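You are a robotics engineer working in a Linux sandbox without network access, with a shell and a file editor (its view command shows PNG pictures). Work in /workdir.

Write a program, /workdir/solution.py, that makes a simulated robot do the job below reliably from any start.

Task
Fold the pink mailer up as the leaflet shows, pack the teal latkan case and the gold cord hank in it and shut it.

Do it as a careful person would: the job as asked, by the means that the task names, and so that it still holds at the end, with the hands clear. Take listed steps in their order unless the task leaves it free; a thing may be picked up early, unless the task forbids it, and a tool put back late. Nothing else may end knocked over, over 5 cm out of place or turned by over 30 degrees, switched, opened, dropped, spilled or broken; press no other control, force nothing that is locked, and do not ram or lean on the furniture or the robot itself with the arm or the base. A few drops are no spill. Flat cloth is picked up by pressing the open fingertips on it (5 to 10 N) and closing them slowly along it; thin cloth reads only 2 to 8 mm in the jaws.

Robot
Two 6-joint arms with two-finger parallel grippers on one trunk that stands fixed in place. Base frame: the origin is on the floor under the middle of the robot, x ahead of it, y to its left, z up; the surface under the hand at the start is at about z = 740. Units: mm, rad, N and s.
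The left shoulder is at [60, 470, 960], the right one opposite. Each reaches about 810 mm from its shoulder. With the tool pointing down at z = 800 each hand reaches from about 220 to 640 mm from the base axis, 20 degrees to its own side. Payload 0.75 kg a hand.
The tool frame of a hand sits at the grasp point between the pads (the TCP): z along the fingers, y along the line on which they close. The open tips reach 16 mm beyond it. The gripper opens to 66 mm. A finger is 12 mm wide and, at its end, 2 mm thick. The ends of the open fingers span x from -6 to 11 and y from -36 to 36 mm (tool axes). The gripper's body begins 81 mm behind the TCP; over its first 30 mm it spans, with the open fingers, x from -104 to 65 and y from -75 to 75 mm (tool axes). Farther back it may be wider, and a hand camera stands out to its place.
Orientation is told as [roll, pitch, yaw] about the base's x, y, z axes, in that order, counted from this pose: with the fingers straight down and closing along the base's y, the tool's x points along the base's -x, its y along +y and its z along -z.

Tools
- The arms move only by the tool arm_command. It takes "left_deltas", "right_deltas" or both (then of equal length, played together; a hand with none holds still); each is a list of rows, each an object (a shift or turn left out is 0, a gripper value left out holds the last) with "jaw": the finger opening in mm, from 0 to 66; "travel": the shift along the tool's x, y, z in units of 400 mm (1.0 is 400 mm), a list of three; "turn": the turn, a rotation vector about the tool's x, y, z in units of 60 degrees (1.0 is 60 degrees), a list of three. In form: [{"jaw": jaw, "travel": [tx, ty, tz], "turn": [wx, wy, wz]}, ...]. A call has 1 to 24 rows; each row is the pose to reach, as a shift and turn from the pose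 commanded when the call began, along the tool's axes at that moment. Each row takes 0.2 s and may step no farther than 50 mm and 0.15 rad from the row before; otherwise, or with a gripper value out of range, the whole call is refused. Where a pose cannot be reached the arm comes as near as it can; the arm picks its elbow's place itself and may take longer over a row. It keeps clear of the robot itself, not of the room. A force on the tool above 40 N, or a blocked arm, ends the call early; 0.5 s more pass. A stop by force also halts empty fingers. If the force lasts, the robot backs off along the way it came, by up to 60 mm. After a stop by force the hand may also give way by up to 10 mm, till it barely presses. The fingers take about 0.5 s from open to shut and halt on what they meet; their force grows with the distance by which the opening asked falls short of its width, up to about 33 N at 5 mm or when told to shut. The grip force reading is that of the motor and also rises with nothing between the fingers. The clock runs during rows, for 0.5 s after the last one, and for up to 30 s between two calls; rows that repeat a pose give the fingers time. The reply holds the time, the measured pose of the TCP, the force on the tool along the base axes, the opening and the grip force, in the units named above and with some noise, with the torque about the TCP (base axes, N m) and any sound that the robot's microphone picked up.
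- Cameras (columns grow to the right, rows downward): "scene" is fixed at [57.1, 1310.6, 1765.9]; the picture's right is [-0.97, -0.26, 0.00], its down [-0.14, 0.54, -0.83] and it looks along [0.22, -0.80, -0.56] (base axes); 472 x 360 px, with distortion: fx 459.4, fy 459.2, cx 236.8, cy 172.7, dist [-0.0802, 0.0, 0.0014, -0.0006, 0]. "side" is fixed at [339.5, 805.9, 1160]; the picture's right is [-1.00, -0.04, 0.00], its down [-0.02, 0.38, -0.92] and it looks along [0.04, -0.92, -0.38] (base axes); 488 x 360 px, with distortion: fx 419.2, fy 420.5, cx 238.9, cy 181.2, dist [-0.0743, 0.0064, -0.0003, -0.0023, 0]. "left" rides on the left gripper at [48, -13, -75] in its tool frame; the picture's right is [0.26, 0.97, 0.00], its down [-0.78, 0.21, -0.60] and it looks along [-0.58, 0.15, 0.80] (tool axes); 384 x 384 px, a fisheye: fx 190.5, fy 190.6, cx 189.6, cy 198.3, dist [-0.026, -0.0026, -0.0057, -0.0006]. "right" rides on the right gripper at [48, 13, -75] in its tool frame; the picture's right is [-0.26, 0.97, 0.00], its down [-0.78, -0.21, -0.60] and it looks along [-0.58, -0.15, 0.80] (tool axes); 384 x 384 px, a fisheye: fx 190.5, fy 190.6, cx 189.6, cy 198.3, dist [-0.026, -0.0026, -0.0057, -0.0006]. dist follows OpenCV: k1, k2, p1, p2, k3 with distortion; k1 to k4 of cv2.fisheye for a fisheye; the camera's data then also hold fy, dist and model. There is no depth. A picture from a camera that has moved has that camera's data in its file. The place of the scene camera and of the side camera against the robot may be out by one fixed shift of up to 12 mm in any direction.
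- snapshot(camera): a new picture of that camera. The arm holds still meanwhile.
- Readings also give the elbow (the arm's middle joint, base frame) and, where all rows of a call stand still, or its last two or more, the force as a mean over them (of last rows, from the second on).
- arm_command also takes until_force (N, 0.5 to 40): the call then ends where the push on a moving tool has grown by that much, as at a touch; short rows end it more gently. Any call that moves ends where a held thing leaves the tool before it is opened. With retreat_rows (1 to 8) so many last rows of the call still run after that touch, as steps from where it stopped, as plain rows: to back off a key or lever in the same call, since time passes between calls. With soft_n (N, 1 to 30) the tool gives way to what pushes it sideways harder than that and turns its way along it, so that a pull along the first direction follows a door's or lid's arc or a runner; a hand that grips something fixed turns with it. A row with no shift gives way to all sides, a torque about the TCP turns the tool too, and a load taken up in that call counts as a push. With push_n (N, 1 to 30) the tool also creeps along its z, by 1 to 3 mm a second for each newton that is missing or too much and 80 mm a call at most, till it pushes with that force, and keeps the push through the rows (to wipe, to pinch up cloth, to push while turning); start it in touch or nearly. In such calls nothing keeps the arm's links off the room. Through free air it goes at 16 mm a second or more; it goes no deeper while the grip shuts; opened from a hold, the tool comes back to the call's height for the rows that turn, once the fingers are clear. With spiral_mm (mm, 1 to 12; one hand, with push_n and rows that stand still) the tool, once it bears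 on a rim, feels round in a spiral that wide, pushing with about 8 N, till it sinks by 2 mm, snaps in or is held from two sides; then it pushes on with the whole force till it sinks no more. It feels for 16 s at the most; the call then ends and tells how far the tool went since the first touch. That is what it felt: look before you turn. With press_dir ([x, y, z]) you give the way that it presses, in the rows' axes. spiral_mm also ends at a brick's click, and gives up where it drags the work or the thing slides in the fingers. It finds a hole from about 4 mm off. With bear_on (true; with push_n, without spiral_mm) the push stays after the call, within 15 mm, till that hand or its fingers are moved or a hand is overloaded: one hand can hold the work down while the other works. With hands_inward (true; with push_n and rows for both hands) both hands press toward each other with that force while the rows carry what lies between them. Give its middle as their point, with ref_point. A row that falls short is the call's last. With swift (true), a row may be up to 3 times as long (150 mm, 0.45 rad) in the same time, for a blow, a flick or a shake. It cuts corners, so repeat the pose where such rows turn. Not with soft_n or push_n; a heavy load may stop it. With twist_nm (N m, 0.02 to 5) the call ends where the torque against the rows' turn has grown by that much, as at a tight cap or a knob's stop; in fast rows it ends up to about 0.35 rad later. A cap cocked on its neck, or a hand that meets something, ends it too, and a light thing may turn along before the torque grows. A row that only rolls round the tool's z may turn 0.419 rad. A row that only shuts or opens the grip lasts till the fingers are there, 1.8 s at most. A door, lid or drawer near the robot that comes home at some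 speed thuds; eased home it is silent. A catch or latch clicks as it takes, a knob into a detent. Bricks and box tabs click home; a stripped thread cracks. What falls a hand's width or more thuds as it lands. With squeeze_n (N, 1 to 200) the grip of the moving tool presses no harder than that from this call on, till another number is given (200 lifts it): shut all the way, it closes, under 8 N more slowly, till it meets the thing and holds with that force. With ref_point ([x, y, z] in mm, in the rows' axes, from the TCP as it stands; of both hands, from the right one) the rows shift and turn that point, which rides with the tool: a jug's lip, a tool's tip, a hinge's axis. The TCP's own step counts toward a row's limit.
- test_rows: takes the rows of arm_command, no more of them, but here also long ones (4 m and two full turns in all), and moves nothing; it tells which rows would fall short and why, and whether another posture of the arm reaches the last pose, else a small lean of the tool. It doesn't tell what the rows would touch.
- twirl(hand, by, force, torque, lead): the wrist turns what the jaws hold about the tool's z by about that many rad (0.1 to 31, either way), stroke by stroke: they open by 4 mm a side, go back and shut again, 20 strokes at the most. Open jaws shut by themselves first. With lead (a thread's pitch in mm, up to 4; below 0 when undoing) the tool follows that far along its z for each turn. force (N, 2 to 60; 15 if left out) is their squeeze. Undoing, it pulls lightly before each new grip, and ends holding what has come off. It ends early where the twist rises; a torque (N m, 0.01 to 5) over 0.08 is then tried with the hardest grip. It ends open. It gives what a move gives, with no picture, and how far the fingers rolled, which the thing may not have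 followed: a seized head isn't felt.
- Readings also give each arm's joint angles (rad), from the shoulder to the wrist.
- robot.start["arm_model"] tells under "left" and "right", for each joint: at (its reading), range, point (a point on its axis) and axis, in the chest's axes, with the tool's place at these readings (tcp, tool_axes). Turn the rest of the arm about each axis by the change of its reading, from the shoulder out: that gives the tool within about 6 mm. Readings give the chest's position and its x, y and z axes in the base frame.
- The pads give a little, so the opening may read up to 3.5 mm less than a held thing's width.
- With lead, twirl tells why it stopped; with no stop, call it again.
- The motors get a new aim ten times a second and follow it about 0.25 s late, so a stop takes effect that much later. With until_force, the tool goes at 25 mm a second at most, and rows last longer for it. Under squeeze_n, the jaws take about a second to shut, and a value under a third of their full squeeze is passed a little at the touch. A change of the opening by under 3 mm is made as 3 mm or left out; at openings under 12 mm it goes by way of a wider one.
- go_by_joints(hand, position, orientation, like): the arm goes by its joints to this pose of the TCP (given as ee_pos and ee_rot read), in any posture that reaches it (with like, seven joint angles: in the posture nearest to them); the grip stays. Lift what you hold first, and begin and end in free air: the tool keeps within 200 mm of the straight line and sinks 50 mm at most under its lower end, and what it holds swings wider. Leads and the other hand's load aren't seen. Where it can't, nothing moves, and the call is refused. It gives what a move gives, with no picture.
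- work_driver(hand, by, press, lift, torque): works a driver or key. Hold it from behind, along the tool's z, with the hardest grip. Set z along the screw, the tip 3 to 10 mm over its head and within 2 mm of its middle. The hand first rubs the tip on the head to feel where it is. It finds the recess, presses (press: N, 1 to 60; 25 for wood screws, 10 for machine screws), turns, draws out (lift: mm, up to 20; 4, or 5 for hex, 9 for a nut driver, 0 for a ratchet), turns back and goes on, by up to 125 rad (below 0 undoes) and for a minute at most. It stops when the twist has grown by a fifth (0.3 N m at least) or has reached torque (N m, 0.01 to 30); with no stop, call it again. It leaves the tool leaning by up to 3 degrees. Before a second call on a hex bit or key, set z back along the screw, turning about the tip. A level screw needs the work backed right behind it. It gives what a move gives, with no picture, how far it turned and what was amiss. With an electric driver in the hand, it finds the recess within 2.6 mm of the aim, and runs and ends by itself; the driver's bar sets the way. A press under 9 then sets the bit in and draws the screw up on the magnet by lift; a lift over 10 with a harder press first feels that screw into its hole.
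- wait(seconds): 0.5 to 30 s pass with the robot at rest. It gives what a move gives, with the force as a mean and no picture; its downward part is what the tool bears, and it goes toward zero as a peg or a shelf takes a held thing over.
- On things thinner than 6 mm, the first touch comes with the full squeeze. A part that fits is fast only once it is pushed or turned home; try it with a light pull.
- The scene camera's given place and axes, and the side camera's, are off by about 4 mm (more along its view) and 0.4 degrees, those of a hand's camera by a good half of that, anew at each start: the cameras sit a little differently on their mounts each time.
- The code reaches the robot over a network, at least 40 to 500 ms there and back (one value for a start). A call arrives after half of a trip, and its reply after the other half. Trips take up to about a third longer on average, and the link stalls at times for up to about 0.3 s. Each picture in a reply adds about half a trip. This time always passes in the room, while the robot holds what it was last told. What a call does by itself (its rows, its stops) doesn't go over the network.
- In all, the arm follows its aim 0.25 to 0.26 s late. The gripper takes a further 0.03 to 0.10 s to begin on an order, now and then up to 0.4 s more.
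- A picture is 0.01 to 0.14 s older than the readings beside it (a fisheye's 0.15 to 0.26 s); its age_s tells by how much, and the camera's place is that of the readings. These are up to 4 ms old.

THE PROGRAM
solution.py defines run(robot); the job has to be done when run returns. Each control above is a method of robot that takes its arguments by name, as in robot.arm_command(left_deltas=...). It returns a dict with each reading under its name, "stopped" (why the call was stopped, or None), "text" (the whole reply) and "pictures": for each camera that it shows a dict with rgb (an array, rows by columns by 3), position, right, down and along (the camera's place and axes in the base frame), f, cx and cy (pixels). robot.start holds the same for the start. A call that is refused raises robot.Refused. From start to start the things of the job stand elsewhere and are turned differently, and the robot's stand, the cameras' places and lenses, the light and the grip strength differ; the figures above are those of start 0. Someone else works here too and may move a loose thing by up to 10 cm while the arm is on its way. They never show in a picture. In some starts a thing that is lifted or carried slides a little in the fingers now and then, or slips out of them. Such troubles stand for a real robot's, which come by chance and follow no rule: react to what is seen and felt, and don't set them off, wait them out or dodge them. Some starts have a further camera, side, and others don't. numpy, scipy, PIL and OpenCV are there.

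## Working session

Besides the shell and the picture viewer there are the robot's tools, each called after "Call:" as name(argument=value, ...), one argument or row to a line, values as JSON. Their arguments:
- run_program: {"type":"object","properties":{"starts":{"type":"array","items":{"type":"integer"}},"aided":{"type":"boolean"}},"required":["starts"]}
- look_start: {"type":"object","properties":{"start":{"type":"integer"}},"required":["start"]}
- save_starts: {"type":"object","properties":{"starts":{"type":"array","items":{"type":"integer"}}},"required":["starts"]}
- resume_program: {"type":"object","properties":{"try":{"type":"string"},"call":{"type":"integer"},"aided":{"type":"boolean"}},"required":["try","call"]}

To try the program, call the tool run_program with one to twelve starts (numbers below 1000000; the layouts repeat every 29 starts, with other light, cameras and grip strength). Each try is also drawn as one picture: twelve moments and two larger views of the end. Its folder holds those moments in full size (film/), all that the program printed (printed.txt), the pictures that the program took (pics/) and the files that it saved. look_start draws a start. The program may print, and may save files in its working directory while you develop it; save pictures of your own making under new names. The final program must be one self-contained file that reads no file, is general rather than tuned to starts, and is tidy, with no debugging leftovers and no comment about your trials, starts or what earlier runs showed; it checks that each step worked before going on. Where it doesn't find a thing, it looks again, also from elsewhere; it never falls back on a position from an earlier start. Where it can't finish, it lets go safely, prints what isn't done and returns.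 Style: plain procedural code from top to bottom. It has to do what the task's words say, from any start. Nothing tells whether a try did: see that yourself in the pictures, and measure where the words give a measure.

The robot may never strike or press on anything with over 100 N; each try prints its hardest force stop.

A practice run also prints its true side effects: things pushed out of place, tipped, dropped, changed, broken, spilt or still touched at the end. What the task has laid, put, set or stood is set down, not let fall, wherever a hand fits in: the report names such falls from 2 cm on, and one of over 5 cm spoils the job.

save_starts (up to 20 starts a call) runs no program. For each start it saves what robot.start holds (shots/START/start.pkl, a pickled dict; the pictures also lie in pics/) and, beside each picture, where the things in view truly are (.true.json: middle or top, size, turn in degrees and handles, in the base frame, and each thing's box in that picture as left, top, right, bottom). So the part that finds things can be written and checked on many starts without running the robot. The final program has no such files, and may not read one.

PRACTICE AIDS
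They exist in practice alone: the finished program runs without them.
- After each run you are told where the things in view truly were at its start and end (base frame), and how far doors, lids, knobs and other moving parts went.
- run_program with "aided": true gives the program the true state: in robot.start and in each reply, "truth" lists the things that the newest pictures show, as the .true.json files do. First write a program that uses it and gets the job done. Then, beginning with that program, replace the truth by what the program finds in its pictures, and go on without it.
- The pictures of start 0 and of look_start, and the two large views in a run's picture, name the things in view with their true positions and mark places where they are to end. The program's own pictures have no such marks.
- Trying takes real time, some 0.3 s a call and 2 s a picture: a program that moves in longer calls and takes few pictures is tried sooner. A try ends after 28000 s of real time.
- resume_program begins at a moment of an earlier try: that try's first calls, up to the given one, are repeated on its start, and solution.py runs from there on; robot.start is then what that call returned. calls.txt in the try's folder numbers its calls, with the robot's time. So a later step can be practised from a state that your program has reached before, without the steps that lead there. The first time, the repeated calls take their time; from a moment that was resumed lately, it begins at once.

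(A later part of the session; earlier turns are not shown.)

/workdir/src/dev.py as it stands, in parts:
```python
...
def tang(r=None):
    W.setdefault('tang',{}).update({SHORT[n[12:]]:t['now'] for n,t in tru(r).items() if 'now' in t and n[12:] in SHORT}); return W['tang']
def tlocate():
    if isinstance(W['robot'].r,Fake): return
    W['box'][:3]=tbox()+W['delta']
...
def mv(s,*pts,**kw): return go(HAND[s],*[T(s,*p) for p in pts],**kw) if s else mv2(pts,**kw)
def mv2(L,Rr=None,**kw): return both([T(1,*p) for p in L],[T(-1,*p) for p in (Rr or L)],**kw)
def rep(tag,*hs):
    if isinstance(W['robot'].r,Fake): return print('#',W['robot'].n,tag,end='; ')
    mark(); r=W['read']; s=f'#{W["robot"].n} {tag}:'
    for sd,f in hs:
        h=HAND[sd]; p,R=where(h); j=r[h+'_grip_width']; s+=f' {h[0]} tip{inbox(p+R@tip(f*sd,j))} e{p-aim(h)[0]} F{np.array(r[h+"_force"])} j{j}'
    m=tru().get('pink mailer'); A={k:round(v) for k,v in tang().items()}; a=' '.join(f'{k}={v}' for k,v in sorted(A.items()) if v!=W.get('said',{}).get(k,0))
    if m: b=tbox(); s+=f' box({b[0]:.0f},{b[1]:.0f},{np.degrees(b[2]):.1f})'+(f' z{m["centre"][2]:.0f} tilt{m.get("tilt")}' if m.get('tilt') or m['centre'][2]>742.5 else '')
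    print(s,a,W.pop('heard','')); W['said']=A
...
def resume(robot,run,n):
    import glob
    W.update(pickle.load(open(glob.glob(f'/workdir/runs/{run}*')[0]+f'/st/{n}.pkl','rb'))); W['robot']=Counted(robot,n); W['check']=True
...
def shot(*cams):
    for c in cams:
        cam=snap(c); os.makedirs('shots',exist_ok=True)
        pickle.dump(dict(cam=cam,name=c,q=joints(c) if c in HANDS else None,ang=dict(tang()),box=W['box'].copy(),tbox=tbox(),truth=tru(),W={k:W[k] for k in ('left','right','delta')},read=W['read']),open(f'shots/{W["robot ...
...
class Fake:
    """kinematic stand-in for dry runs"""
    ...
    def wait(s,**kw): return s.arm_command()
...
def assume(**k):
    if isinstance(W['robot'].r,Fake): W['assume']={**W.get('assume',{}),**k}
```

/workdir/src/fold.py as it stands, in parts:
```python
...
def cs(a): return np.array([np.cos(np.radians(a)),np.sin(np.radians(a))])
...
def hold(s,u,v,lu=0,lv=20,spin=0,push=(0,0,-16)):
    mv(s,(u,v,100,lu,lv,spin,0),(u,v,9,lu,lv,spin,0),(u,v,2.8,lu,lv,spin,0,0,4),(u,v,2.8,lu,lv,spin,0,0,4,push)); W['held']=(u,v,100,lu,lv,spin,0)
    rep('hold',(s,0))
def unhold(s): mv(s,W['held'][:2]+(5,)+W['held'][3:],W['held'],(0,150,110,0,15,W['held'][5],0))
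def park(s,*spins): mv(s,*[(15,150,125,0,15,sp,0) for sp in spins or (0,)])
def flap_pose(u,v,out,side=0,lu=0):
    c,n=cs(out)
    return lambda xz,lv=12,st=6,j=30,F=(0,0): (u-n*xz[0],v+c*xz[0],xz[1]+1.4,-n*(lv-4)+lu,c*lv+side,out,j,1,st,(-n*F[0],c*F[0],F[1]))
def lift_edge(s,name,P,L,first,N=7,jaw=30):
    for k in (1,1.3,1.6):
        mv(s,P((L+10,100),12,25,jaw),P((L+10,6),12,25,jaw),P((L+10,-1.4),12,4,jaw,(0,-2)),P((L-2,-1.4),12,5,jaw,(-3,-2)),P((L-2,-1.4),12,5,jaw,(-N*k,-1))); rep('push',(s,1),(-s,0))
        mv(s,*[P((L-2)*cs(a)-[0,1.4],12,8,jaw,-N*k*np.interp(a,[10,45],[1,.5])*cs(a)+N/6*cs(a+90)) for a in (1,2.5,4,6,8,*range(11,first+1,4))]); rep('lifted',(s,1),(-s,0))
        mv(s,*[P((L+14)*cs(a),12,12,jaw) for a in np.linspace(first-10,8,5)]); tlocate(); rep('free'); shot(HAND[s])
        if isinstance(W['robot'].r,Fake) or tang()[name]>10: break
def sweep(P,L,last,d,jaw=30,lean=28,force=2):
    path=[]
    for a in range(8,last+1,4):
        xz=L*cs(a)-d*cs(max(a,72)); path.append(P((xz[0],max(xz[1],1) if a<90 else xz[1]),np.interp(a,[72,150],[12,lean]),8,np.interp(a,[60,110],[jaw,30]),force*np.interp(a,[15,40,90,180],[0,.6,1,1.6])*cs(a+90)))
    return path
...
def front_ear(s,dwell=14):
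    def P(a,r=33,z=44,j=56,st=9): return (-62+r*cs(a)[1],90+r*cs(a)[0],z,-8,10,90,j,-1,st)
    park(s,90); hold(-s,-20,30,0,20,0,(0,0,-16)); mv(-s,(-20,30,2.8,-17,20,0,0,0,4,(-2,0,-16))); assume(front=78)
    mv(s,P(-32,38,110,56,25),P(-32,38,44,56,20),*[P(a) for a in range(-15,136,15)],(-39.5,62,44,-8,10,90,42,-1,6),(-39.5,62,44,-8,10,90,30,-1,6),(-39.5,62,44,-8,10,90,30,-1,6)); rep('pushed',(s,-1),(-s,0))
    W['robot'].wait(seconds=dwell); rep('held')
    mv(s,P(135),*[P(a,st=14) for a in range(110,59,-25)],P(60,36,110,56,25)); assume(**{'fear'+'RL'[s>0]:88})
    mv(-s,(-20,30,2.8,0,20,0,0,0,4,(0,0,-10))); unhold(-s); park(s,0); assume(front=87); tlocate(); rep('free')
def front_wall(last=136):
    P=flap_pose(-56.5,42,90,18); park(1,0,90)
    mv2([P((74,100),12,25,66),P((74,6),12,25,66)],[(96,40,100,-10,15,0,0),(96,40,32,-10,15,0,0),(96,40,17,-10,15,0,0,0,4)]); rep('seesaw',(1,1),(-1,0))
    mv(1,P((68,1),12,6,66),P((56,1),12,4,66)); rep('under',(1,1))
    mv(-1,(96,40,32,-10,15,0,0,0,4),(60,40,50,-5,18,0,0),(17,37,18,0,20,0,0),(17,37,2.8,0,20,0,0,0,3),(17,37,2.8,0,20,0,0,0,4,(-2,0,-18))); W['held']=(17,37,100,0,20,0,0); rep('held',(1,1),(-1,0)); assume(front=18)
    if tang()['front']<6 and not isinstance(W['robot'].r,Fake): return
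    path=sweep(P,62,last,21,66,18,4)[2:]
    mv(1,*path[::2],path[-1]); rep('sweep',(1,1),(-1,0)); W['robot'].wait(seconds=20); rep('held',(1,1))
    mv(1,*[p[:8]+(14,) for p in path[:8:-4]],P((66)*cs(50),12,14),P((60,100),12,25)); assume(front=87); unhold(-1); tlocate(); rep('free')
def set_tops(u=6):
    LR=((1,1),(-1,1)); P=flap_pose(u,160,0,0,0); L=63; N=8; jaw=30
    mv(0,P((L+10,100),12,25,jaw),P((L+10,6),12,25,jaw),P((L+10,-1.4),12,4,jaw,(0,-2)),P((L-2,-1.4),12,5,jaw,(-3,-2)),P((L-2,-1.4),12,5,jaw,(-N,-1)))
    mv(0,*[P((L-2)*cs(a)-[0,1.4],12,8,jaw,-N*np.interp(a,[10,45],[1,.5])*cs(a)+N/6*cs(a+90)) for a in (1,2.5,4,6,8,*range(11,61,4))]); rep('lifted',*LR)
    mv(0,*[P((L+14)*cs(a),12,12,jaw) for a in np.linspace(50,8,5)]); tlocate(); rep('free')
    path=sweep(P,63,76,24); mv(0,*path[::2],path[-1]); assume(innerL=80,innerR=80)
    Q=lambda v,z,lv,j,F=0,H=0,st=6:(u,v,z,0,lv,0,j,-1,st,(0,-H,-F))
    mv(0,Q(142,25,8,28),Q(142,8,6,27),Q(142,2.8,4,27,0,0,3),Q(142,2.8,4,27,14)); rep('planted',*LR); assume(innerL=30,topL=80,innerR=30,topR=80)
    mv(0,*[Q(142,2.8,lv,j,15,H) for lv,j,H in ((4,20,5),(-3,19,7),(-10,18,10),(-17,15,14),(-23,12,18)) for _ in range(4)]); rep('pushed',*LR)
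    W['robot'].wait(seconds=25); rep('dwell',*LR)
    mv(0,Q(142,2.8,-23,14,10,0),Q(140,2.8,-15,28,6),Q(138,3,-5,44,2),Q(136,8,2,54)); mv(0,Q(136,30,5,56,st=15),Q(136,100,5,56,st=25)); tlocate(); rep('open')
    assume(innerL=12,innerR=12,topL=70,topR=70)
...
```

```bash
cd /workdir && cat src/model.py src/calib.py src/kin.py util.py dry.py show.py; cat runs/061*/printed.txt | tail -20
```

```text
import numpy as np, cv2
from kin import rv, Rot
HALF=1.3
def build():
    P={}
    def add(n,par,piv,ax,poly): P[n]=dict(parent=par,pivot=np.array([*piv,0.]),axis=np.array([*ax,0.]),poly=np.array([[u,v,0.] for u,v in poly]))
    def sym(h): return h+[(u,-v) for u,v in h[::-1]]
    add('base',None,(0,0),(0,1),sym([(-56.5,93.3),(56.5,93.3)]))
    add('front','base',(-56.5,0),(0,1),sym([(-109,3),(-112,8),(-118.5,10.5),(-118.5,90),(-56.5,90)]))
    add('back','base',(56.5,0),(0,-1),sym([(56.5,90),(119.4,90)]))
    add('lid','back',(119.4,0),(0,-1),sym([(119.4,82),(229,82)]))
    add('tuck','lid',(229,0),(0,-1),sym([(229,77),(266,77),(276,74.3),(283,67),(285.5,57)]))
    for s,k in ((1,'L'),(-1,'R')):
        def side(n,par,v,poly): add(n+k,par if par in P else par+k,(0,s*v),(s,0),[(a,s*b) for a,b in poly])
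        side('fear','front',90,[(-60,90),(-117,90),(-117,116),(-102,141),(-60,141)])
        side('bear','back',90,[(60,90),(118,90),(118,116),(102.5,141),(60,141)])
        side('outer','base',93.3,[(-56.5,93.3),(56.5,93.3),(56.5,156.3),(-56.5,156.3)])
        side('top','outer',156.3,[(-53.5,156.3),(53.5,156.3),(53.5,163.2),(-53.5,163.2)])
        side('inner','top',163.2,[(-53.5,163.2),(53.5,163.2),(51,223),(-51,223)])
        side('wing','lid',82,[(123.5,82),(221.5,82),(204,135),(170,135),(153,125),(139,113),(129,99)])
    return P
PANELS=build()
def frames(ang):
    F={}
    for n,p in PANELS.items():
        if p['parent'] is None: F[n]=(np.eye(3),np.zeros(3)); continue
        R,t=F[p['parent']]; Q=rv(p['axis']*np.radians(ang.get(n,0.)))
        F[n]=(R@Q,t+R@(p['pivot']-Q@p['pivot']))
    return F
def lens(cam,X):
    x,y,z=X[...,0],X[...,1],X[...,2]; k=cam['dist']
    if cam['model']=='fisheye':
        r=np.hypot(x,y)+1e-9; th=np.minimum(np.arctan2(r,z),1.45); t2=th*th
        s=th*(1+t2*(k[0]+t2*(k[1]+t2*(k[2]+t2*k[3]))))/r; a,b=x*s,y*s
    else:
        z=np.maximum(z,1e-3); a,b=x/z,y/z; r2=np.minimum(a*a+b*b,1.5); g=1+r2*(k[0]+r2*(k[1]+r2*k[4]))
        a,b=a*g+2*k[2]*a*b+k[3]*(r2+2*a*a), b*g+k[2]*(r2+2*b*b)+2*k[3]*a*b
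    return np.stack([cam['f']*a+cam['cx'],cam['fy']*b+cam['cy']],-1)
def campose(cam): return np.array(cam['position'],float), Rot.from_matrix(np.array([cam['right'],cam['down'],cam['along']]).T).as_matrix()
def outline(step=5):
    X=[];N=[]
    for n,p in PANELS.items():
        Q=p['poly']; sg=np.sign(np.cross(Q,np.roll(Q,-1,0))[:,2].sum())
        for a,b in zip(Q,np.roll(Q,-1,0)):
            L=np.linalg.norm(b-a); k=max(1,int(L/step)); nn=sg*np.cross((b-a)/L,[0,0,1])
            for i in range(k):
                x=a+(b-a)*(i+.5)/k
                if not any(cv2.pointPolygonTest(o['poly'][:,:2].astype(np.float32),tuple((x+nn*d)[:2]),False)>=0 for o in PANELS.values() for d in (1,4.5)):
                    X.append(x);N.append(nn)
    return np.array(X),np.array(N)
OX,ON=outline()
def samp(img,p): return cv2.remap(img,p[...,0].astype(np.float32),p[...,1].astype(np.float32),cv2.INTER_LINEAR)
def fitflat(cam,c,R,ranges=(24,16,10,6,4,3,3)):
    """camera pose (c,R) in box frame"""
    im=cv2.GaussianBlur(cam['rgb'].astype(np.float32),(0,0),.7)
    pk=(im[...,0]*.6+im[...,2]*.4-im[...,1]); br=im.max(2)
    X=OX+[0,0,HALF]
    for W in ranges:
        f=lambda c,R,X:lens(cam,(X-c)@R)
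        p=f(c,R,X); t=f(c,R,X+np.cross(ON,[0,0,1]))-p; n=np.c_[t[:,1],-t[:,0]]; n/=np.linalg.norm(n,axis=1,keepdims=True)
        n*=np.sign(((f(c,R,X+ON)-p)*n).sum(1))[:,None]
        s=np.arange(-W-3,W+3.01,.5); Q=p[:,None]+s[:,None]*n[:,None]
        a=samp(pk,Q); b=samp(br,Q)
        g=(a[:,:-4]-a[:,4:])/(b[:,:-4]+b[:,4:]+1)*2
        g=g[:,4:-4]; ok=(np.minimum(b[:,:-12],b[:,12:])>55)&(b[:,12:]>.6*b[:,:-12]); g=g*ok
        i=np.clip(g.argmax(1),1,g.shape[1]-2); r=np.arange(len(i)); g0,g1,g2=g[r,i-1],g[r,i],g[r,i+1]
        d=-W+.5*(i+np.clip(.5*(g0-g2)/np.minimum(g0-2*g1+g2,-1e-6),-1,1)); use=(g1>.06)&(g0>0)&(g2>0)
        tg=((p*n).sum(1)+d)[use]; Xu=X[use]; nu=n[use]
        for it in range(4):
            res=lambda c,R:(f(c,R,Xu)*nu).sum(1)-tg
            e=res(c,R); J=np.array([res(c+v[:3],rv(v[3:]/200)@R)-e for v in np.eye(6)*.1]).T/.1
            w=1/(1+(e/(W/6))**2); H=J.T@(J*w[:,None])+np.eye(6)*(.002*W); dx=-np.linalg.solve(H,J.T@(w*e))
            c=c+dx[:3];R=rv(dx[3:]/200)@R
    return c,R,np.median(np.abs(e)),(np.abs(e)<1).sum()
from motion import *
from model import *
from scipy.optimize import least_squares
def finger_edges(jaw):
    X=[];T=[]
    for sg in (1,-1):
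        for a,b,t0,t1,n,o in (((-1.5,0,17),(-25.7,6.8,-49),.06,.9,14,1),((8,0,17),(-1.5,0,17),.3,.7,4,1),((8,2.4,17),(17.45,21.7,-29),.1,.6,10,-1)):
            a,b=[(np.array(p)+[0,jaw/2,0])*[1,sg,1] for p in (a,b)]
            for t in np.linspace(t0,t1,n): X.append(a+(b-a)*t);T.append((b-a)/np.linalg.norm(b-a)*sg*o)
    return np.array(X),np.array(T)
def fit_mount(h,cams,jaws):
    a=W[h]; c0,Rc=a['given']; x=np.zeros(6)
    for Wd in (12,8,5,3,3):
        f=lambda x,cam,X:lens(cam,(X-c0-x[:3])@rv(x[3:]/200)@Rc); obs=[]
        for cam,j in zip(cams,jaws):
            X,T=finger_edges(j); p=f(x,cam,X); t=f(x,cam,X+T)-p; n=np.c_[t[:,1],-t[:,0]]; n/=np.linalg.norm(n,axis=1,keepdims=True)
            im=cv2.GaussianBlur(cam['rgb'].max(2).astype(np.float32),(0,0),.6); s=np.arange(-Wd-1,Wd+1.01,.25); b=samp(im,p[:,None]+s[:,None]*n[:,None])
            g=(b[:,:-8]-b[:,8:])*(b[:,8:]<80); u=g.max(1)>35
            obs.append((cam,X[u],n[u],((p*n).sum(1)-Wd+g.argmax(1)*.25)[u]))
        r=least_squares(lambda x:np.concatenate([((f(x,cam,X)*n).sum(1)-tg)/.5 for cam,X,n,tg in obs]+[x/[2,2,2,.6,.6,.6]]),x,loss='soft_l1'); x=r.x
    a['mount']=(c0+x[:3],rv(x[3:]/200).T@Rc); return x
def eye(h,q,off=None):
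    p,R=fk(W[h],q+(W[h]['off'] if off is None else off)); c,Rc=W[h]['mount']; return p+R@c,R@Rc
def boxframe(b): return np.array([b[0],b[1],b[3]]),rv([0,0,b[2]])
def flat_edges(cam,c,R,Wd):
    im=cv2.GaussianBlur(cam['rgb'].astype(np.float32),(0,0),.7)
    pk=(im[...,0]*.6+im[...,2]*.4-im[...,1]); br=im.max(2); X=OX+[0,0,HALF]
    f=lambda X:lens(cam,(X-c)@R)
    p=f(X); t=f(X+np.cross(ON,[0,0,1]))-p; n=np.c_[t[:,1],-t[:,0]]; n/=np.linalg.norm(n,axis=1,keepdims=True)
    n*=np.sign(((f(X+ON)-p)*n).sum(1))[:,None]
    s=np.arange(-Wd-3,Wd+3.01,.5); Q=p[:,None]+s[:,None]*n[:,None]; a=samp(pk,Q); b=samp(br,Q)
    g=((a[:,:-4]-a[:,4:])/(b[:,:-4]+b[:,4:]+1)*2)[:,4:-4]*((np.minimum(b[:,:-12],b[:,12:])>55)&(b[:,12:]>.6*b[:,:-12]))
    i=np.clip(g.argmax(1),1,g.shape[1]-2); r=np.arange(len(i)); g0,g1,g2=g[r,i-1],g[r,i],g[r,i+1]
    d=-Wd+.5*(i+np.clip(.5*(g0-g2)/np.minimum(g0-2*g1+g2,-1e-6),-1,1)); u=(g1>.06)&(g0>0)&(g2>0)
    return X[u],n[u],((p*n).sum(1)+d)[u]
def bundle(views,b):
    x=np.r_[np.zeros(12),b[0],b[1],b[2]*200,741.3,np.zeros(6)]
    def cp(x,h,q):
        k=HANDS.index(h); c,R=eye(h,q,x[6*k:6*k+6]/200); B,RB=boxframe(x[12:16]/[1,1,200,1]); c=c+R@x[16+3*k:19+3*k]; return RB.T@(c-B),RB.T@R
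    x0=x.copy(); sig=np.r_[[6]*12,30,30,30,2,[1]*6]
    for Wd in (24,16,10,6,4,3):
        obs=[flat_edges(cam,*cp(x,h,q),Wd) for h,q,cam in views]
        def res(x):
            o=[]
            for (h,q,cam),(X,n,tg) in zip(views,obs): c,R=cp(x,h,q); o.append((lens(cam,(X-c)@R)*n).sum(1)-tg)
            return np.concatenate(o)
        for it in range(3):
            e=res(x); J=np.array([res(x+v)-e for v in np.eye(len(x))*.05]).T/.05; w=1/(1+(e/(Wd/5))**2)/(Wd/2)**2
            x=x-np.linalg.solve(J.T@(J*w[:,None])+np.diag(sig**-2.),J.T@(w*e)+(x-x0)/sig**2)
    for k,h in enumerate(HANDS): W[h]['off']=x[6*k:6*k+6]/200
    W['box']=x[12:16]/[1,1,200,1]
    print('bundle',np.degrees(x[:12]/200).round(2),x[12:].round(1),np.median(np.abs(e)).round(2),len(e))
def calibrate(b):
    views=[]
    for h in HANDS:
        a=W[h]; c,Rc=campose(W['robot'].start['pictures'][h]); p,R=fk(a,a['at']); a['given']=(R.T@(c-p),R.T@Rc)
    for x,y,z,e in ((330,130,900,(-10,10,0)),(380,120,850,(-15,15,-40)),(300,130,860,(-5,-10,30)),(360,130,830,(0,0,-50))):
        both(*[[([x,b[1]*.5+s*y,z],deg(s*e[0],e[1],s*e[2]),66)] for s in (1,-1)])
        for h in HANDS: views.append((h,joints(h),snap(h)))
    for h in HANDS: print(h,'mount',fit_mount(h,[v[2] for v in views if v[0]==h],[66]*4).round(1))
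    bundle(views,b)
import numpy as np
from scipy.spatial.transform import Rotation as Rot
R0=np.diag([-1.,1,-1])
def rv(w): return Rot.from_rotvec(w).as_matrix()
def eul(e): return Rot.from_euler('xyz',e).as_matrix()@R0
def pose(r,h): return np.array(r[h+'_ee_pos']), eul(r[h+'_ee_rot'])
J6=[0,1,3,4,5,6]
def mkarm(start,h):
    m=start['arm_model'][h]; c=np.array([0,0,960.])
    ax=np.array(m['axis'])[J6]; ax/=np.linalg.norm(ax,axis=1,keepdims=True)
    return dict(at=np.array(m['at'])[J6],pt=np.array(m['point'])[J6]+c,ax=ax,tcp=np.array(m['tcp'])+c,R=Rot.from_matrix(np.array(m['tool_axes']).T).as_matrix(),rng=np.array(m['range'])[J6])
def fk(a,q,jac=False):
    R=np.eye(3); t=np.zeros(3); A=[];P=[]
    for j in range(6):
        A.append(R@a['ax'][j]); P.append(R@a['pt'][j]+t)
        Q=rv(a['ax'][j]*(q[j]-a['at'][j])); t=t+R@(a['pt'][j]-Q@a['pt'][j]); R=R@Q
    p=R@a['tcp']+t
    if not jac: return p,R@a['R']
    A=np.array(A); return p,R@a['R'],np.vstack([np.cross(A,p-np.array(P)).T,A.T])
def ik(a,p,R,q):
    q=np.array(q,float)
    for i in range(50):
        p1,R1,J=fk(a,q,True); e=np.r_[(p-p1)/300,Rot.from_matrix(R@R1.T).as_rotvec()]; J[:3]/=300
        if np.abs(e).max()<1e-6: break
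        d=np.linalg.solve(J.T@J+1e-5*np.eye(6),J.T@e); q+=d*min(1,0.3/np.abs(d).max())
    return q,np.abs(e).max()
import pickle, json, numpy as np, cv2, glob, os
from PIL import Image
def load(s): return pickle.load(open(f'/workdir/shots/{s}/start.pkl','rb'))
def truth(s):
    T={}
    for f in glob.glob(f'/workdir/shots/{s}/pics/*.true.json'):
        for t in json.load(open(f))['things']: T[t['name']]=t
    return T
def up(img,k): return cv2.resize(img,None,fx=k,fy=k,interpolation=cv2.INTER_CUBIC)
def save(n,img): Image.fromarray(img).save(n)

def project(cam, P):
    P=np.asarray(P,float); d=P-np.asarray(cam['position'])
    x=d@np.asarray(cam['right']); y=d@np.asarray(cam['down']); z=d@np.asarray(cam['along'])
    k=cam['dist']
    if cam['model']=='fisheye':
        r=np.hypot(x,y)+1e-9; th=np.arctan2(r,z); t2=th*th
        s=th*(1+t2*(k[0]+t2*(k[1]+t2*(k[2]+t2*k[3]))))/r
        s=np.where(th>1.35,1e3,s)
        a,b=x*s,y*s
    else:
        z=np.maximum(z,1e-3); a,b=x/z,y/z; r2=np.minimum(a*a+b*b,1.5); g=1+r2*(k[0]+r2*(k[1]+r2*k[4]))
        a,b=a*g+2*k[2]*a*b+k[3]*(r2+2*a*a), b*g+k[2]*(r2+2*b*b)+2*k[3]*a*b
    return np.stack([cam['f']*a+cam['cx'],cam['fy']*b+cam['cy']],-1)
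def rays(cam,px):
    px=np.asarray(px,float).reshape(-1,1,2)
    K=np.array([[cam['f'],0,cam['cx']],[0,cam['fy'],cam['cy']],[0,0,1]])
    if cam['model']=='fisheye': n=cv2.fisheye.undistortPoints(px,K,np.asarray(cam['dist'],float))
    else: n=cv2.undistortPoints(px,K,np.asarray(cam['dist'],float))
    n=n.reshape(-1,2)
    d=n[:,:1]*np.asarray(cam['right'])+n[:,1:]*np.asarray(cam['down'])+np.asarray(cam['along'])
    return d/np.linalg.norm(d,axis=1,keepdims=True)
def onplane(cam,px,z):
    d=rays(cam,px); o=np.asarray(cam['position']); return o+d*((z-o[2])/d[:,2:])
def ortho(cam,o,ex,ey,w,h):
    X,Y=np.meshgrid(np.arange(w),np.arange(h))
    P=np.asarray(o)+X[...,None]*np.asarray(ex)+Y[...,None]*np.asarray(ey)
    p=project(cam,P).astype(np.float32)
    return cv2.remap(cam['rgb'],p[...,0],p[...,1],cv2.INTER_CUBIC)
def loadpic(path):
    c=json.load(open(path[:-4]+'.json')); c['rgb']=np.array(Image.open(path).convert('RGB')); return c
import sys,os; sys.path.insert(0,'/workdir'); sys.path.insert(0,'/workdir/src')
os.makedirs('/tmp/dry',exist_ok=True); os.chdir('/tmp/dry')
import dev,solution
solution.run(dev.Fake(None))
import sys,glob
from util import *
run=glob.glob(f'/workdir/runs/{sys.argv[1]}*')[0]; fs=sorted(glob.glob(run+'/pics/*.png'))
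sel=sys.argv[2]; k=float(sys.argv[3]) if len(sys.argv)>3 else 1.25
if ':' in sel: a,b=sel.split(':'); fs=fs[int(a) if a else None:int(b) if b else None]
else: fs=[f for n in sel.split(',') for f in fs if os.path.basename(f).startswith(n.zfill(3)+'_') or os.path.basename(f)==n+'.png']
ims=[]
for f in fs:
    im=np.array(Image.open(f).convert('RGB')); im=(255*(im/255.)**.8).astype(np.uint8)
    x=max(0,(im.shape[1]-384)//2); c=np.zeros((384,384,3),np.uint8); im=im[:384,x:x+384]; c[:im.shape[0],:im.shape[1]]=im; c=up(c,k)
    cv2.putText(c,os.path.basename(f)[:-4],(3,14),0,.5,(255,255,0),1); ims.append(c)
n=min(len(ims),int(1950/(384*k))); ims+=[ims[0]*0]*(-len(ims)%n)
save('/workdir/v/m.png',np.vstack([np.hstack(ims[i:i+n]) for i in range(0,len(ims),n)]))
#59 down: l tip[-128.5   34.7    0.1] e[-3.8  1.4 -0.1] F[-10.8  16.   18.8] j66.0 box(377,3,-1.2) back=30 
#60 touch: l tip[-122.5   33.2    0. ] e[-4.8  0.2 -0.1] F[-12.2   8.7  14.7] j66.0 box(377,3,-1.2)  
#61 push: l tip[-113.9   34.4    0.7] e[3.5 1.7 0.8] F[-13.5   3.9   0.6] j66.0 r tip[ 15.4 -26.    2.1] e[-1.7  0.1 -0.6] F[ 5.5 -0.5 30.5] j0.0 box(380,2,-2.7) back=31 
#62 unload: l tip[-112.2   35.3   -0. ] e[5.3 2.6 0.1] F[-10.2   8.5  -1. ] j66.0 box(381,2,-3.1)  
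#63 z0: l tip[-113.    34.4    1.4] e[4.5 1.8 0.1] F[-11.1   6.3  -2.8] j66.0 box(382,2,-2.8) front=1 
#64 z2: l tip[-112.8   34.4    2.3] e[ 4.6  1.8 -1. ] F[-9.   2.8 -2.6] j66.0 box(382,2,-2.8) front=2 
#65 z4: l tip[-112.8   34.4    2.3] e[ 4.5  1.8 -3. ] F[-6.9 -0.1 -2.9] j66.0 box(382,2,-2.8)  
#66 z7: l tip[-112.1   34.2    3.3] e[ 4.9  1.8 -5.1] F[-7.4 -1.3 -4.1] j66.0 box(382,2,-2.8)  
#67 z11: l tip[-111.9   34.4    6.6] e[ 4.5  2.1 -5.8] F[-8.  -1.2 -4.2] j66.0 box(382,2,-2.8) front=5 

   near at #68 of 4 rows: {'hands rail': (11, 3)}
#68 z16: l tip[-112.5   34.9    9.2] e[ 2.7  2.7 -8.4] F[-8.1 -1.5 -4.3] j66.0 box(382,2,-2.8) front=9 

   near at #69 of 5 rows: {'hands rail': (9, 4)}
#69 z22: l tip[-111.9   34.1   14.4] e[ 1.3  2.1 -9.1] F[-8.3 -2.2 -5.4] j66.0 box(381,2,-3.1) front=13 
```

View /workdir/start0/pics/000_scene.png

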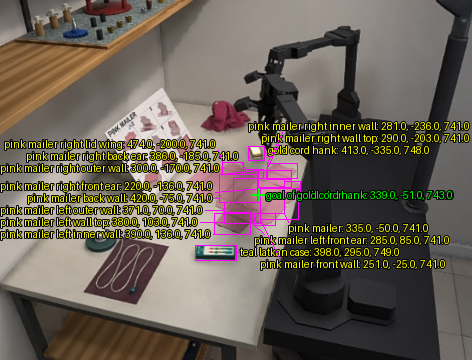

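```bash
cd /workdir
python3 - <<'E'
import re
s=open('src/fold.py').read()
a=s.index('def lift_edge'); b=s.index('def sweep')
s=s[:a]+'''def lift_edge(s,name,P,L,first,N=7,jaw=30):
    for k in (1,1.25,1.5):
        n=N*k
        mv(s,P((L+10,100),12,25,jaw),P((L+10,6),12,25,jaw),P((L+6,-1.4),12,4,jaw,(0,-4)),P((L-1,-1.4),12,3,jaw,(-.4*n,-4)),P((L-1,-1.4),12,3,jaw,(-1.2*n,-4)),P((L-1,-1.4),12,3,jaw,(-n,0)),
           *[P((L-1)*cs(a)-[0,1.4],12,8,jaw,-n*np.interp(a,[20,45],[1,.5])*cs(a)+n/5*cs(a+90)) for a in (1.5,3,4.5,6,7.5,9,11,13,15.5,18,21,24,*range(27,first+1,4))]); rep('lifted',(s or 1,1),(-s or -1,0))
        mv(s,*[P((L+14)*cs(a),12,12,jaw) for a in np.linspace(first-10,8,5)]); tlocate(); rep('free')
        if isinstance(W['robot'].r,Fake) or tang()[name]>10: break
'''+s[b:]
a=s.index('def front_wall'); b=s.index('def set_tops')
s=s[:a]+'''def front_wall(last=136):
    park(1,0,90); hold(-1,17,26,0,17,0,(-5,0,-18))
    front_wall2(last)
def front_wall2(last):
    lift_edge(1,'front',flap_pose(-56.5,32,90,0),62,51,12,66); assume(front=20)
    mv(-1,(17,26,3,0,17,0,0),(17,30,12,0,18,0,0),(17,37,9,0,20,0,0),(17,37,2.8,0,20,0,0,0,3),(17,37,2.8,0,20,0,0,0,4,(-4,0,-18))); W['held']=(17,37,100,0,20,0,0)
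    P=flap_pose(-56.5,42,90,18); path=sweep(P,62,last,21,66,18,4)
    mv(1,*path[::2],path[-1]); rep('sweep',(1,1),(-1,0)); W['robot'].wait(seconds=20); rep('held',(1,1))
    mv(1,*[p[:8]+(14,) for p in path[:8:-4]],P((66)*cs(50),12,14),P((60,100),12,25)); assume(front=87); unhold(-1); tlocate(); rep('free')
'''+s[b:]
open('src/fold.py','w').write(s)
E
cat > solution.py <<'E'
import sys; sys.path.insert(0,'/workdir/src')
from fold import *
def run(robot):
    resume(robot,'057',58)
    front_wall2(136)
    front_ear(1); front_ear(-1)
    set_tops(); shot('side')
E
python3 dry.py 2>&1 | grep -E "near|Error"
```

```text
   near at #59 of 39 rows: {'hands rail': (1, 38)}
   near at #61 of 6 rows: {'hands rail': (10, 0)}
   near at #70 of 3 rows: {'r fing-front': (-10, 2)}
   near at #75 of 3 rows: {'r eye-front': (4, 0)}
   near at #80 of 3 rows: {'l q4': (0.28, 2), 'l fing-front': (-10, 2)}
   near at #85 of 3 rows: {'l eye-front': (4, 0)}
   near at #95 of 10 rows: {'l fing-fearL': (0, 4), 'r fing-fearR': (0, 4)}
```

```bash
cd /workdir && sed -i 's/62,51,12,66/62,47,12,66/' src/fold.py
```

```text
(no output)
```

Call:
resume_program(
  try="057_start18",
  call=58,
  aided=true,
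)

```text
start 18: the program ran to its end; ended at 365 s after 45 calls; force stops 0; side effects: none; picture: runs/062_start18/film.png
truly, at the start (base frame, mm): pink mailer middle [314.0, 49.0, 741.0], turned -91.0 degrees; teal latkan case middle [396.0, 345.0, 749.0], turned 25.0 degrees; pink mailer inside top [318.0, 49.0, 743.0], turned -91.0 degrees; gold cord hank middle [410.0, -287.0, 748.0], turned -156.0 degrees; pink mailer left back ear middle [404.0, 162.0, 741.0], turned to 0.0 degrees (shut 90.0, open 0.0); pink mailer left outer wall middle [317.0, 174.0, 741.0], turned to -0.0 degrees (shut 90.0, open 0.0); pink mailer left wall top middle [318.0, 209.0, 741.0], turned to 0.0 degrees (shut 90.0, open 0.0); pink mailer left inner wall middle [319.0, 243.0, 741.0], turned to 0.0 degrees (shut 90.0, open 0.0); pink mailer left lid wing middle [492.0, 150.0, 741.0], turned to 0.0 degrees (shut 90.0, open 0.0); pink mailer back wall middle [402.0, 47.0, 741.0], turned to -0.0 degrees (shut 90.0, open 0.0); pink mailer left front ear middle [231.0, 166.0, 741.0], turned to -0.0 degrees (shut 90.0, open 0.0); pink mailer lid middle [489.0, 45.0, 741.0], turned to -0.0 degrees (shut 90.0, open 0.0); pink mailer right outer wall middle [311.0, -76.0, 741.0], turned to -0.0 degrees (shut 90.0, open 0.0); pink mailer right wall top middle [310.0, -111.0, 741.0], turned to 0.0 degrees (shut 90.0, open 0.0); pink mailer right front ear middle [225.0, -64.0, 741.0], turned to -0.0 degrees (shut 90.0, open 0.0); pink mailer right inner wall middle [309.0, -145.0, 741.0], turned to 0.0 degrees (shut 90.0, open 0.0)
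truly, at the end (base frame, mm): pink mailer middle [402.0, -8.0, 742.0], turned -100.0 degrees; teal latkan case middle [396.0, 345.0, 749.0], turned 25.0 degrees; pink mailer inside top [406.0, -9.0, 743.0], turned -100.0 degrees; gold cord hank middle [409.0, -287.0, 748.0], turned -155.0 degrees; pink mailer right inner wall middle [376.0, -160.0, 779.0], turned to 15.6 degrees (shut 90.0, open 0.0); pink mailer left inner wall middle [431.0, 164.0, 773.0], turned to 42.3 degrees (shut 90.0, open 0.0); pink mailer left wall top middle [429.0, 149.0, 743.0], turned to 24.2 degrees (shut 90.0, open 0.0); pink mailer right wall top middle [376.0, -163.0, 745.0], turned to 80.5 degrees (shut 90.0, open 0.0); pink mailer left outer wall middle [423.0, 115.0, 741.0], turned to -0.0 degrees (shut 90.0, open 0.0); pink mailer right outer wall middle [381.0, -131.0, 742.0], turned to 0.0 degrees (shut 90.0, open 0.0); pink mailer left back ear middle [486.0, 68.0, 778.0], turned to 91.6 degrees (shut 90.0, open 0.0); pink mailer right back ear middle [455.0, -111.0, 778.0], turned to 83.2 degrees (shut 90.0, open 0.0); pink mailer left front ear middle [336.0, 120.0, 742.0], turned to 0.1 degrees (shut 90.0, open 0.0); pink mailer right front ear middle [297.0, -107.0, 742.0], turned to 0.0 degrees (shut 90.0, open 0.0); pink mailer left lid wing middle [576.0, 69.0, 801.0], turned to 0.0 degrees (shut 90.0, open 0.0); pink mailer right lid wing middle [541.0, -139.0, 801.0], turned to 0.0 degrees (shut 90.0, open 0.0)
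truly, parts that move: pink mailer left back ear turns from 90 (shut) to 0 (open) degrees: 0 at the start, 0 to 91.6 on the way, 91.6 at the end; pink mailer left outer wall turns from 90 (shut) to 0 (open) degrees: -0 at the start, -0 to 8.9 on the way, -0 at the end; pink mailer left wall top turns from 90 (shut) to 0 (open) degrees: 0 at the start, 0 to 45 on the way, 24.2 at the end; pink mailer left inner wall turns from 90 (shut) to 0 (open) degrees: 0 at the start, 0 to 78.6 on the way, 42.3 at the end; pink mailer left lid wing turns from 90 (shut) to 0 (open) degrees: 0 at the start, 0 to 0 on the way, 0 at the end; pink mailer back wall turns from 90 (shut) to 0 (open) degrees: -0 at the start, -0 to 30.8 on the way, 30.3 at the end; pink mailer left front ear turns from 90 (shut) to 0 (open) degrees: -0 at the start, -0 to 0.1 on the way, 0.1 at the end; pink mailer lid turns from 90 (shut) to 0 (open) degrees: -0 at the start, -0.2 to -0 on the way, -0.2 at the end
1 free: box(380,2,-2.3)  

   near at #62 of 35 rows: {'hands rail': (0, 34)}
#63 lifted: l tip[-89.   37.9  37.5] e[ 9.3  5.7 -7.1] F[-0.1  0.4 -3. ] j66.0 r tip[ 13.8 -28.    2.5] e[-0.1 -2.2 -0.2] F[ 5.2 -2.6 27.1] j0.0 box(386,0,-5.0)  

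   near at #64 of 6 rows: {'hands rail': (10, 0)}
#64 free: box(386,0,-5.0)  

   near at #65 of 36 rows: {'hands rail': (-5, 35)}
#66 lifted: l tip[-87.8  40.1  35.8] e[10.9  7.4 -8.8] F[-0.7  0.7 -3.2] j66.0 r tip[ 11.3 -28.    2.7] e[ 2.3 -4.5 -0. ] F[ 6.4 -4.  29.5] j0.0 box(394,-2,-8.4)  

   near at #67 of 6 rows: {'hands rail': (2, 0)}
#67 free: box(394,-2,-8.4)  
#70 sweep: l tip[-23.   46.1  25. ] e[ 4.5  3.5 -4.9] F[-3.   3.7  0.8] j30.0 r tip[ 16.4 -36.8   2.9] e[-0.6  0.2  0.1] F[ 6.9  0.9 27.6] j0.0 box(401,-4,-10.0) front=1 
#71 held: l tip[-19.6  44.7  25.3] e[ 7.6  1.8 -4.6] F[ 0.7 -0.3  0.8] j30.0 box(400,-4,-10.2)  
#73 free: box(401,-4,-9.9)  
#75 hold: r tip[-20.7 -29.6   2.7] e[-0.7  0.5 -0.1] F[ 5.   4.2 21.4] j0.0 box(402,-2,-10.2)  
#78 pushed: l tip[-39.8  62.1  44. ] e[-0.2  0.1  0. ] F[-3.2  4.6  0.5] j29.7 r tip[-21.5 -29.8   4.9] e[-1.4  0.4  2.1] F[ 3.3  1.7 15.1] j0.0 box(402,-2,-10.2)  
#79 held: box(402,-2,-10.2)  
#83 free: box(402,-3,-10.0) back=30 
#85 hold: l tip[-21.4  29.1   3.6] e[-1.5 -0.7  0.8] F[ 0.5 -1.7 21.3] j0.0 box(402,-4,-9.6)  
#88 pushed: r tip[-39.5 -62.5  42.5] e[ 0.1 -0.4 -1.4] F[-2.9 -4.   0. ] j29.7 l tip[-21.9  30.    5.6] e[-1.9  0.4  2.8] F[ 3.4 -2.2 15.7] j0.0 box(402,-4,-9.6)  
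#89 held: box(402,-4,-9.8)  
#93 free: box(403,-4,-10.0)  
#95 lifted: l tip[  7.  198.   51.2] e[ 2.2  5.6 -1.2] F[-1.7  8.4  4.6] j30.9 r tip[   6.3 -194.7   52.2] e[-0.3 -2.6 -0.1] F[-5.8 -8.9  7.6] j30.9 box(403,-5,-10.0) innerL=40 innerR=44 topL=13 topR=12 
#96 free: box(403,-5,-10.0) innerL=16 innerR=16 topL=0 topR=2 
#98 planted: l tip[  7.5 172.4   1.4] e[2.1 2.7 0.5] F[ 4.3 -0.7 21.6] j27.9 r tip[   6.8 -171.9    0.4] e[ 0.5 -2.3 -0.6] F[ 4.2  1.5 18.4] j28.5 box(404,-7,-10.0) innerL=54 innerR=55 topL=15 topR=17 
#99 pushed: l tip[  9.3 157.2   9.8] e[3.8 2.6 1.9] F[ 2.4 21.9 20.1] j14.1 r tip[   6.6 -158.6    8.2] e[-0.  -4.5  0.1] F[ -9.8 -25.9  21.9] j14.1 box(404,-7,-10.0) innerL=79 innerR=63 topL=44 topR=57 
#100 dwell: l tip[  8.7 157.1   9.2] e[3.2 2.6 1.2] F[ 3.5 20.3 21.5] j13.8 r tip[   6.7 -149.8    7.7] e[1.1 3.5 0.1] F[ -1.7 -14.6  18.6] j12.9 box(404,-7,-10.0) innerL=78 innerR=-6 topL=45 topR=135 
#102 open: box(402,-8,-10.0) innerL=42 innerR=16 topL=24 topR=80
```

```bash
cd /workdir && head -8 runs/062*/printed.txt | cut -c1-260; sed -n 56,66p runs/062*/calls.txt | cut -c1-200; ls runs/062*/ runs/062*/film
```

```text
   near at #59 of 38 rows: {'hands rail': (3, 34)}
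#60 lifted: l tip[-90.7  37.2  37.4] e[ 7.4  5.2 -7.1] F[-1.   1.3 -2.4] j66.0 r tip[ 16.3 -26.4   3.2] e[-0.8 -0.3  0.4] F[ 7.2  1.2 28.4] j0.0 box(380,2,-2.4) back=31 

   near at #61 of 6 rows: {'hands rail': (11, 0)}
#61 free: box(380,2,-2.3)  

   near at #62 of 35 rows: {'hands rail': (0, 34)}
56 138.5 s arm_command
57 143.4 s arm_command
58 147.2 s arm_command
59 152.0 s arm_command
60 156.8 s arm_command
61 158.9 s arm_command
62 163.6 s arm_command
63 168.0 s arm_command
64 170.2 s arm_command
65 174.8 s arm_command
66 179.5 s arm_command
runs/062_start18/:
calls.txt
film
film.png
pics
printed.txt
shots
solution.py
st

runs/062_start18/film:
00_137s.png
01_147s.png
02_168s.png
03_179s.png
04_193s.png
05_214s.png
06_251s.png
07_267s.png
08_295s.png
09_311s.png
10_359s.png
11_365s.png
```

```bash
cd /workdir && cat > /tmp/t1.py <<'E'
import sys,os; sys.path.insert(0,'/workdir'); sys.path.insert(0,'/workdir/src')
os.makedirs('/tmp/dry',exist_ok=True); os.chdir('/tmp/dry')
from fold import *
import dev
for hv,lean,lu,pv in ((-10,40,0,20),(-15,45,0,20),(-5,40,0,20),(-10,45,8,20),(-10,40,8,20),(0,35,8,20)):
    resume(Fake(None),'057',58); print('\n==',hv,lean,lu,pv)
    mv(-1,(17,hv,60,lu,lean,0,0),(17,hv,2.8,lu,lean,0,0))
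    print(W['right']['q'].round(2))
    lift_edge(1,'front',flap_pose(-56.5,pv,90,0),62,39,12,66)
E
python3 /tmp/t1.py 2>&1 | grep -v '^$'
```

```text
== -10 40 0 20
   near at #59 of 8 rows: {'r rail-bearR': (-7, 7)}
[ 0.8  0.8  1.5  1.1  0.5 -0.1]
   near at #60 of 37 rows: {'hands rail': (5, 34)}
# 61 lifted; # 62 free; 
== -15 45 0 20
   near at #59 of 8 rows: {'r rail-bearR': (-12, 7)}
[ 0.8  0.8  1.6  1.4  0.5 -0.3]
   near at #60 of 37 rows: {'hands rail': (9, 32)}
# 61 lifted; # 62 free; 
== -5 40 0 20
   near at #59 of 8 rows: {'r rail-bearR': (-4, 7)}
[ 0.8  0.8  1.5  1.2  0.5 -0.1]
   near at #60 of 37 rows: {'hands rail': (8, 34)}
# 61 lifted; # 62 free; 
== -10 45 8 20
   near at #59 of 9 rows: {'r rail-bearR': (-15, 8)}
[ 0.7  0.9  1.5  1.2  0.7 -0.2]
# 61 lifted; # 62 free; 
== -10 40 8 20
   near at #59 of 8 rows: {'r rail-bearR': (-13, 7)}
[ 0.7  0.9  1.4  1.1  0.7 -0. ]
# 61 lifted; # 62 free; 
== 0 35 8 20
   near at #59 of 7 rows: {'r rail-bearR': (-5, 6)}
[0.7 0.9 1.4 0.9 0.7 0.1]
# 61 lifted; # 62 free; 
```

```bash
cd /workdir && sed -i 's/^for hv.*/for hu,hv,lean,lu,pv,sp in ((8,-5,40,0,20,0),(8,-10,42,0,20,0),(17,-5,38,-4,20,0),(17,-8,35,0,20,-20),(17,-8,35,0,20,20),(17,-8,38,0,20,-35),(17,-8,38,0,20,-90)):/; s/(17,hv,60,lu,lean,0,0),(17,hv,2.8,lu,lean,0,0)/(hu,hv,60,lu,lean,sp,0),(hu,hv,2.8,lu,lean,sp,0)/; s/hv,lean,lu,pv)$/hu,hv,lean,lu,pv,sp)/' /tmp/t1.py && python3 /tmp/t1.py 2>&1 | grep -v '^$' | grep -v '^# 6'
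```

```text
== 8 -5 40 0 20 0
   near at #59 of 8 rows: {'r rail-bearR': (-1, 7)}
[ 0.8  0.8  1.6  1.2  0.5 -0.2]
   near at #60 of 37 rows: {'hands rail': (2, 32)}
   near at #62 of 6 rows: {'hands rail': (10, 0)}
== 8 -10 42 0 20 0
   near at #59 of 8 rows: {'r rail-bearR': (-6, 7)}
[ 0.8  0.8  1.6  1.3  0.5 -0.2]
   near at #60 of 37 rows: {'hands rail': (2, 32)}
   near at #62 of 6 rows: {'hands rail': (11, 0)}
== 17 -5 38 -4 20 0
   near at #59 of 7 rows: {'r rail-bearR': (-1, 6)}
[ 0.8  0.8  1.6  1.1  0.4 -0.1]
   near at #60 of 37 rows: {'hands rail': (-1, 32)}
   near at #62 of 6 rows: {'hands rail': (7, 0)}
== 17 -8 35 0 20 -20
   near at #59 of 8 rows: {'r rail-bearR': (-9, 7)}
[ 0.8  0.8  1.5  0.9  0.5 -0.2]
   near at #60 of 37 rows: {'hands rail': (-9, 36)}
   near at #62 of 6 rows: {'hands rail': (-1, 0)}
== 17 -8 35 0 20 20
   near at #59 of 8 rows: {'r d405-bearR': (-1, 7)}
[0.8 0.8 1.5 0.9 0.5 0.5]
   near at #60 of 37 rows: {'hands eye': (-4, 32)}
   near at #62 of 6 rows: {'hands eye': (3, 0)}
== 17 -8 38 0 20 -35
   near at #59 of 11 rows: {'r rail-bearR': (-12, 10)}
[ 0.8  0.8  1.5  1.   0.5 -0.6]
   near at #60 of 37 rows: {'hands rail': (-3, 34)}
   near at #62 of 6 rows: {'hands rail': (1, 0)}
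== 17 -8 38 0 20 -90
   near at #59 of 20 rows: {'r eye-bearR': (-7, 19)}
[ 0.8  0.8  1.5  1.   0.5 -1.6]
   near at #60 of 37 rows: {'hands d405': (4, 36), 'hands rail': (4, 34)}
   near at #62 of 6 rows: {'hands rail': (11, 0)}
```

```bash
cd /workdir && python3 - <<'E'
s=open('src/fold.py').read()
a=s.index('def front_wall'); b=s.index('def set_tops')
s=s[:a]+'''def front_lift(N=14,first=41):
    P0=flap_pose(-56.5,22,90,0); L=62
    def P(xz,st=8,F=(0,0),n=0): p=P0(xz,12,st,66,F); return p[:9]+((p[9][0],-.3*n,p[9][2]),)
    H=lambda n,z=2.8,F=21:(17,19,z,0,28,0,0,0,4,(-.7*n,-.25*n,-F))
    mv2([P((L+10,100),25),P((L+10,6),25)],[H(0,60,0)[:8]+(25,),H(0,9,0)[:8]+(15,)])
    steps=[(P((L+6,-1.4),4,(0,-4)),H(0,2.8,0)),(P((L+3,-1.4),4,(0,-4)),H(0))]+[(P((L-1,-1.4),3,(-k*N,-z),k*N),H(k*N)) for k,z in ((.3,4),(.6,4),(.9,4),(1.1,4),(1,0))]
    for l,r in steps: mv2([l],[r])
    rep('pushed',(1,1),(-1,0))
    for A in ((1.5,3,4.5,6,7.5,9),(11,13,15.5,18,21,24),range(27,first+1,4)):
        n=[N*np.interp(a,[20,45],[1,.5]) for a in A]
        mv2([P((L-1)*cs(a)-[0,1.4],8,-k*cs(a)+3*cs(a+90),k) for a,k in zip(A,n)],[H(k) for k in n]); rep('lifted',(1,1),(-1,0))
    mv2([P((L+14)*cs(a),12) for a in np.linspace(first-10,8,5)],[H(0)]); tlocate(); rep('free')
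def front_wall(last=136):
    park(1,0,90); front_lift(); front_over(last)
def front_over(last):
    assume(front=20)
    mv(-1,(17,19,3,0,28,0,0),(17,28,12,0,24,0,0),(17,37,9,0,20,0,0),(17,37,2.8,0,20,0,0,0,3),(17,37,2.8,0,20,0,0,0,4,(-4,0,-18))); W['held']=(17,37,100,0,20,0,0)
    P=flap_pose(-56.5,42,90,18); path=sweep(P,62,last,21,66,18,4)
    mv(1,*path[::2],path[-1]); rep('sweep',(1,1),(-1,0)); W['robot'].wait(seconds=20); rep('held',(1,1))
    mv(1,*[p[:8]+(14,) for p in path[:8:-4]],P((66)*cs(50),12,14),P((60,100),12,25)); assume(front=87); unhold(-1); tlocate(); rep('free')
def need(name,lo,hi=999):
    if not isinstance(W['robot'].r,Fake) and not lo<=tang()[name]<=hi: raise SystemExit(f'{name} is {tang()[name]}')
'''+s[b:]
open('src/fold.py','w').write(s)
E
cat > solution.py <<'E'
import sys; sys.path.insert(0,'/workdir/src')
from fold import *
def run(robot):
    resume(robot,'057',58); mv(-1,(17,26,5,0,17,0,0),(17,26,40,0,17,0,0)); tlocate()
    front_lift(); need('front',8); front_over(136); need('front',80)
    front_ear(1); need('fearL',60); front_ear(-1)
E
python3 dry.py 2>&1 | grep -E "near|Error"
```

```text
   near at #69 of 6 rows: {'hands rail': (8, 5)}
   near at #70 of 4 rows: {'hands rail': (5, 2)}
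   near at #71 of 6 rows: {'hands rail': (11, 0)}
   near at #80 of 3 rows: {'r fing-front': (-10, 2)}
   near at #85 of 3 rows: {'r eye-front': (4, 0)}
   near at #90 of 3 rows: {'l q4': (0.28, 2), 'l fing-front': (-10, 2)}
   near at #95 of 3 rows: {'l eye-front': (4, 0)}
```

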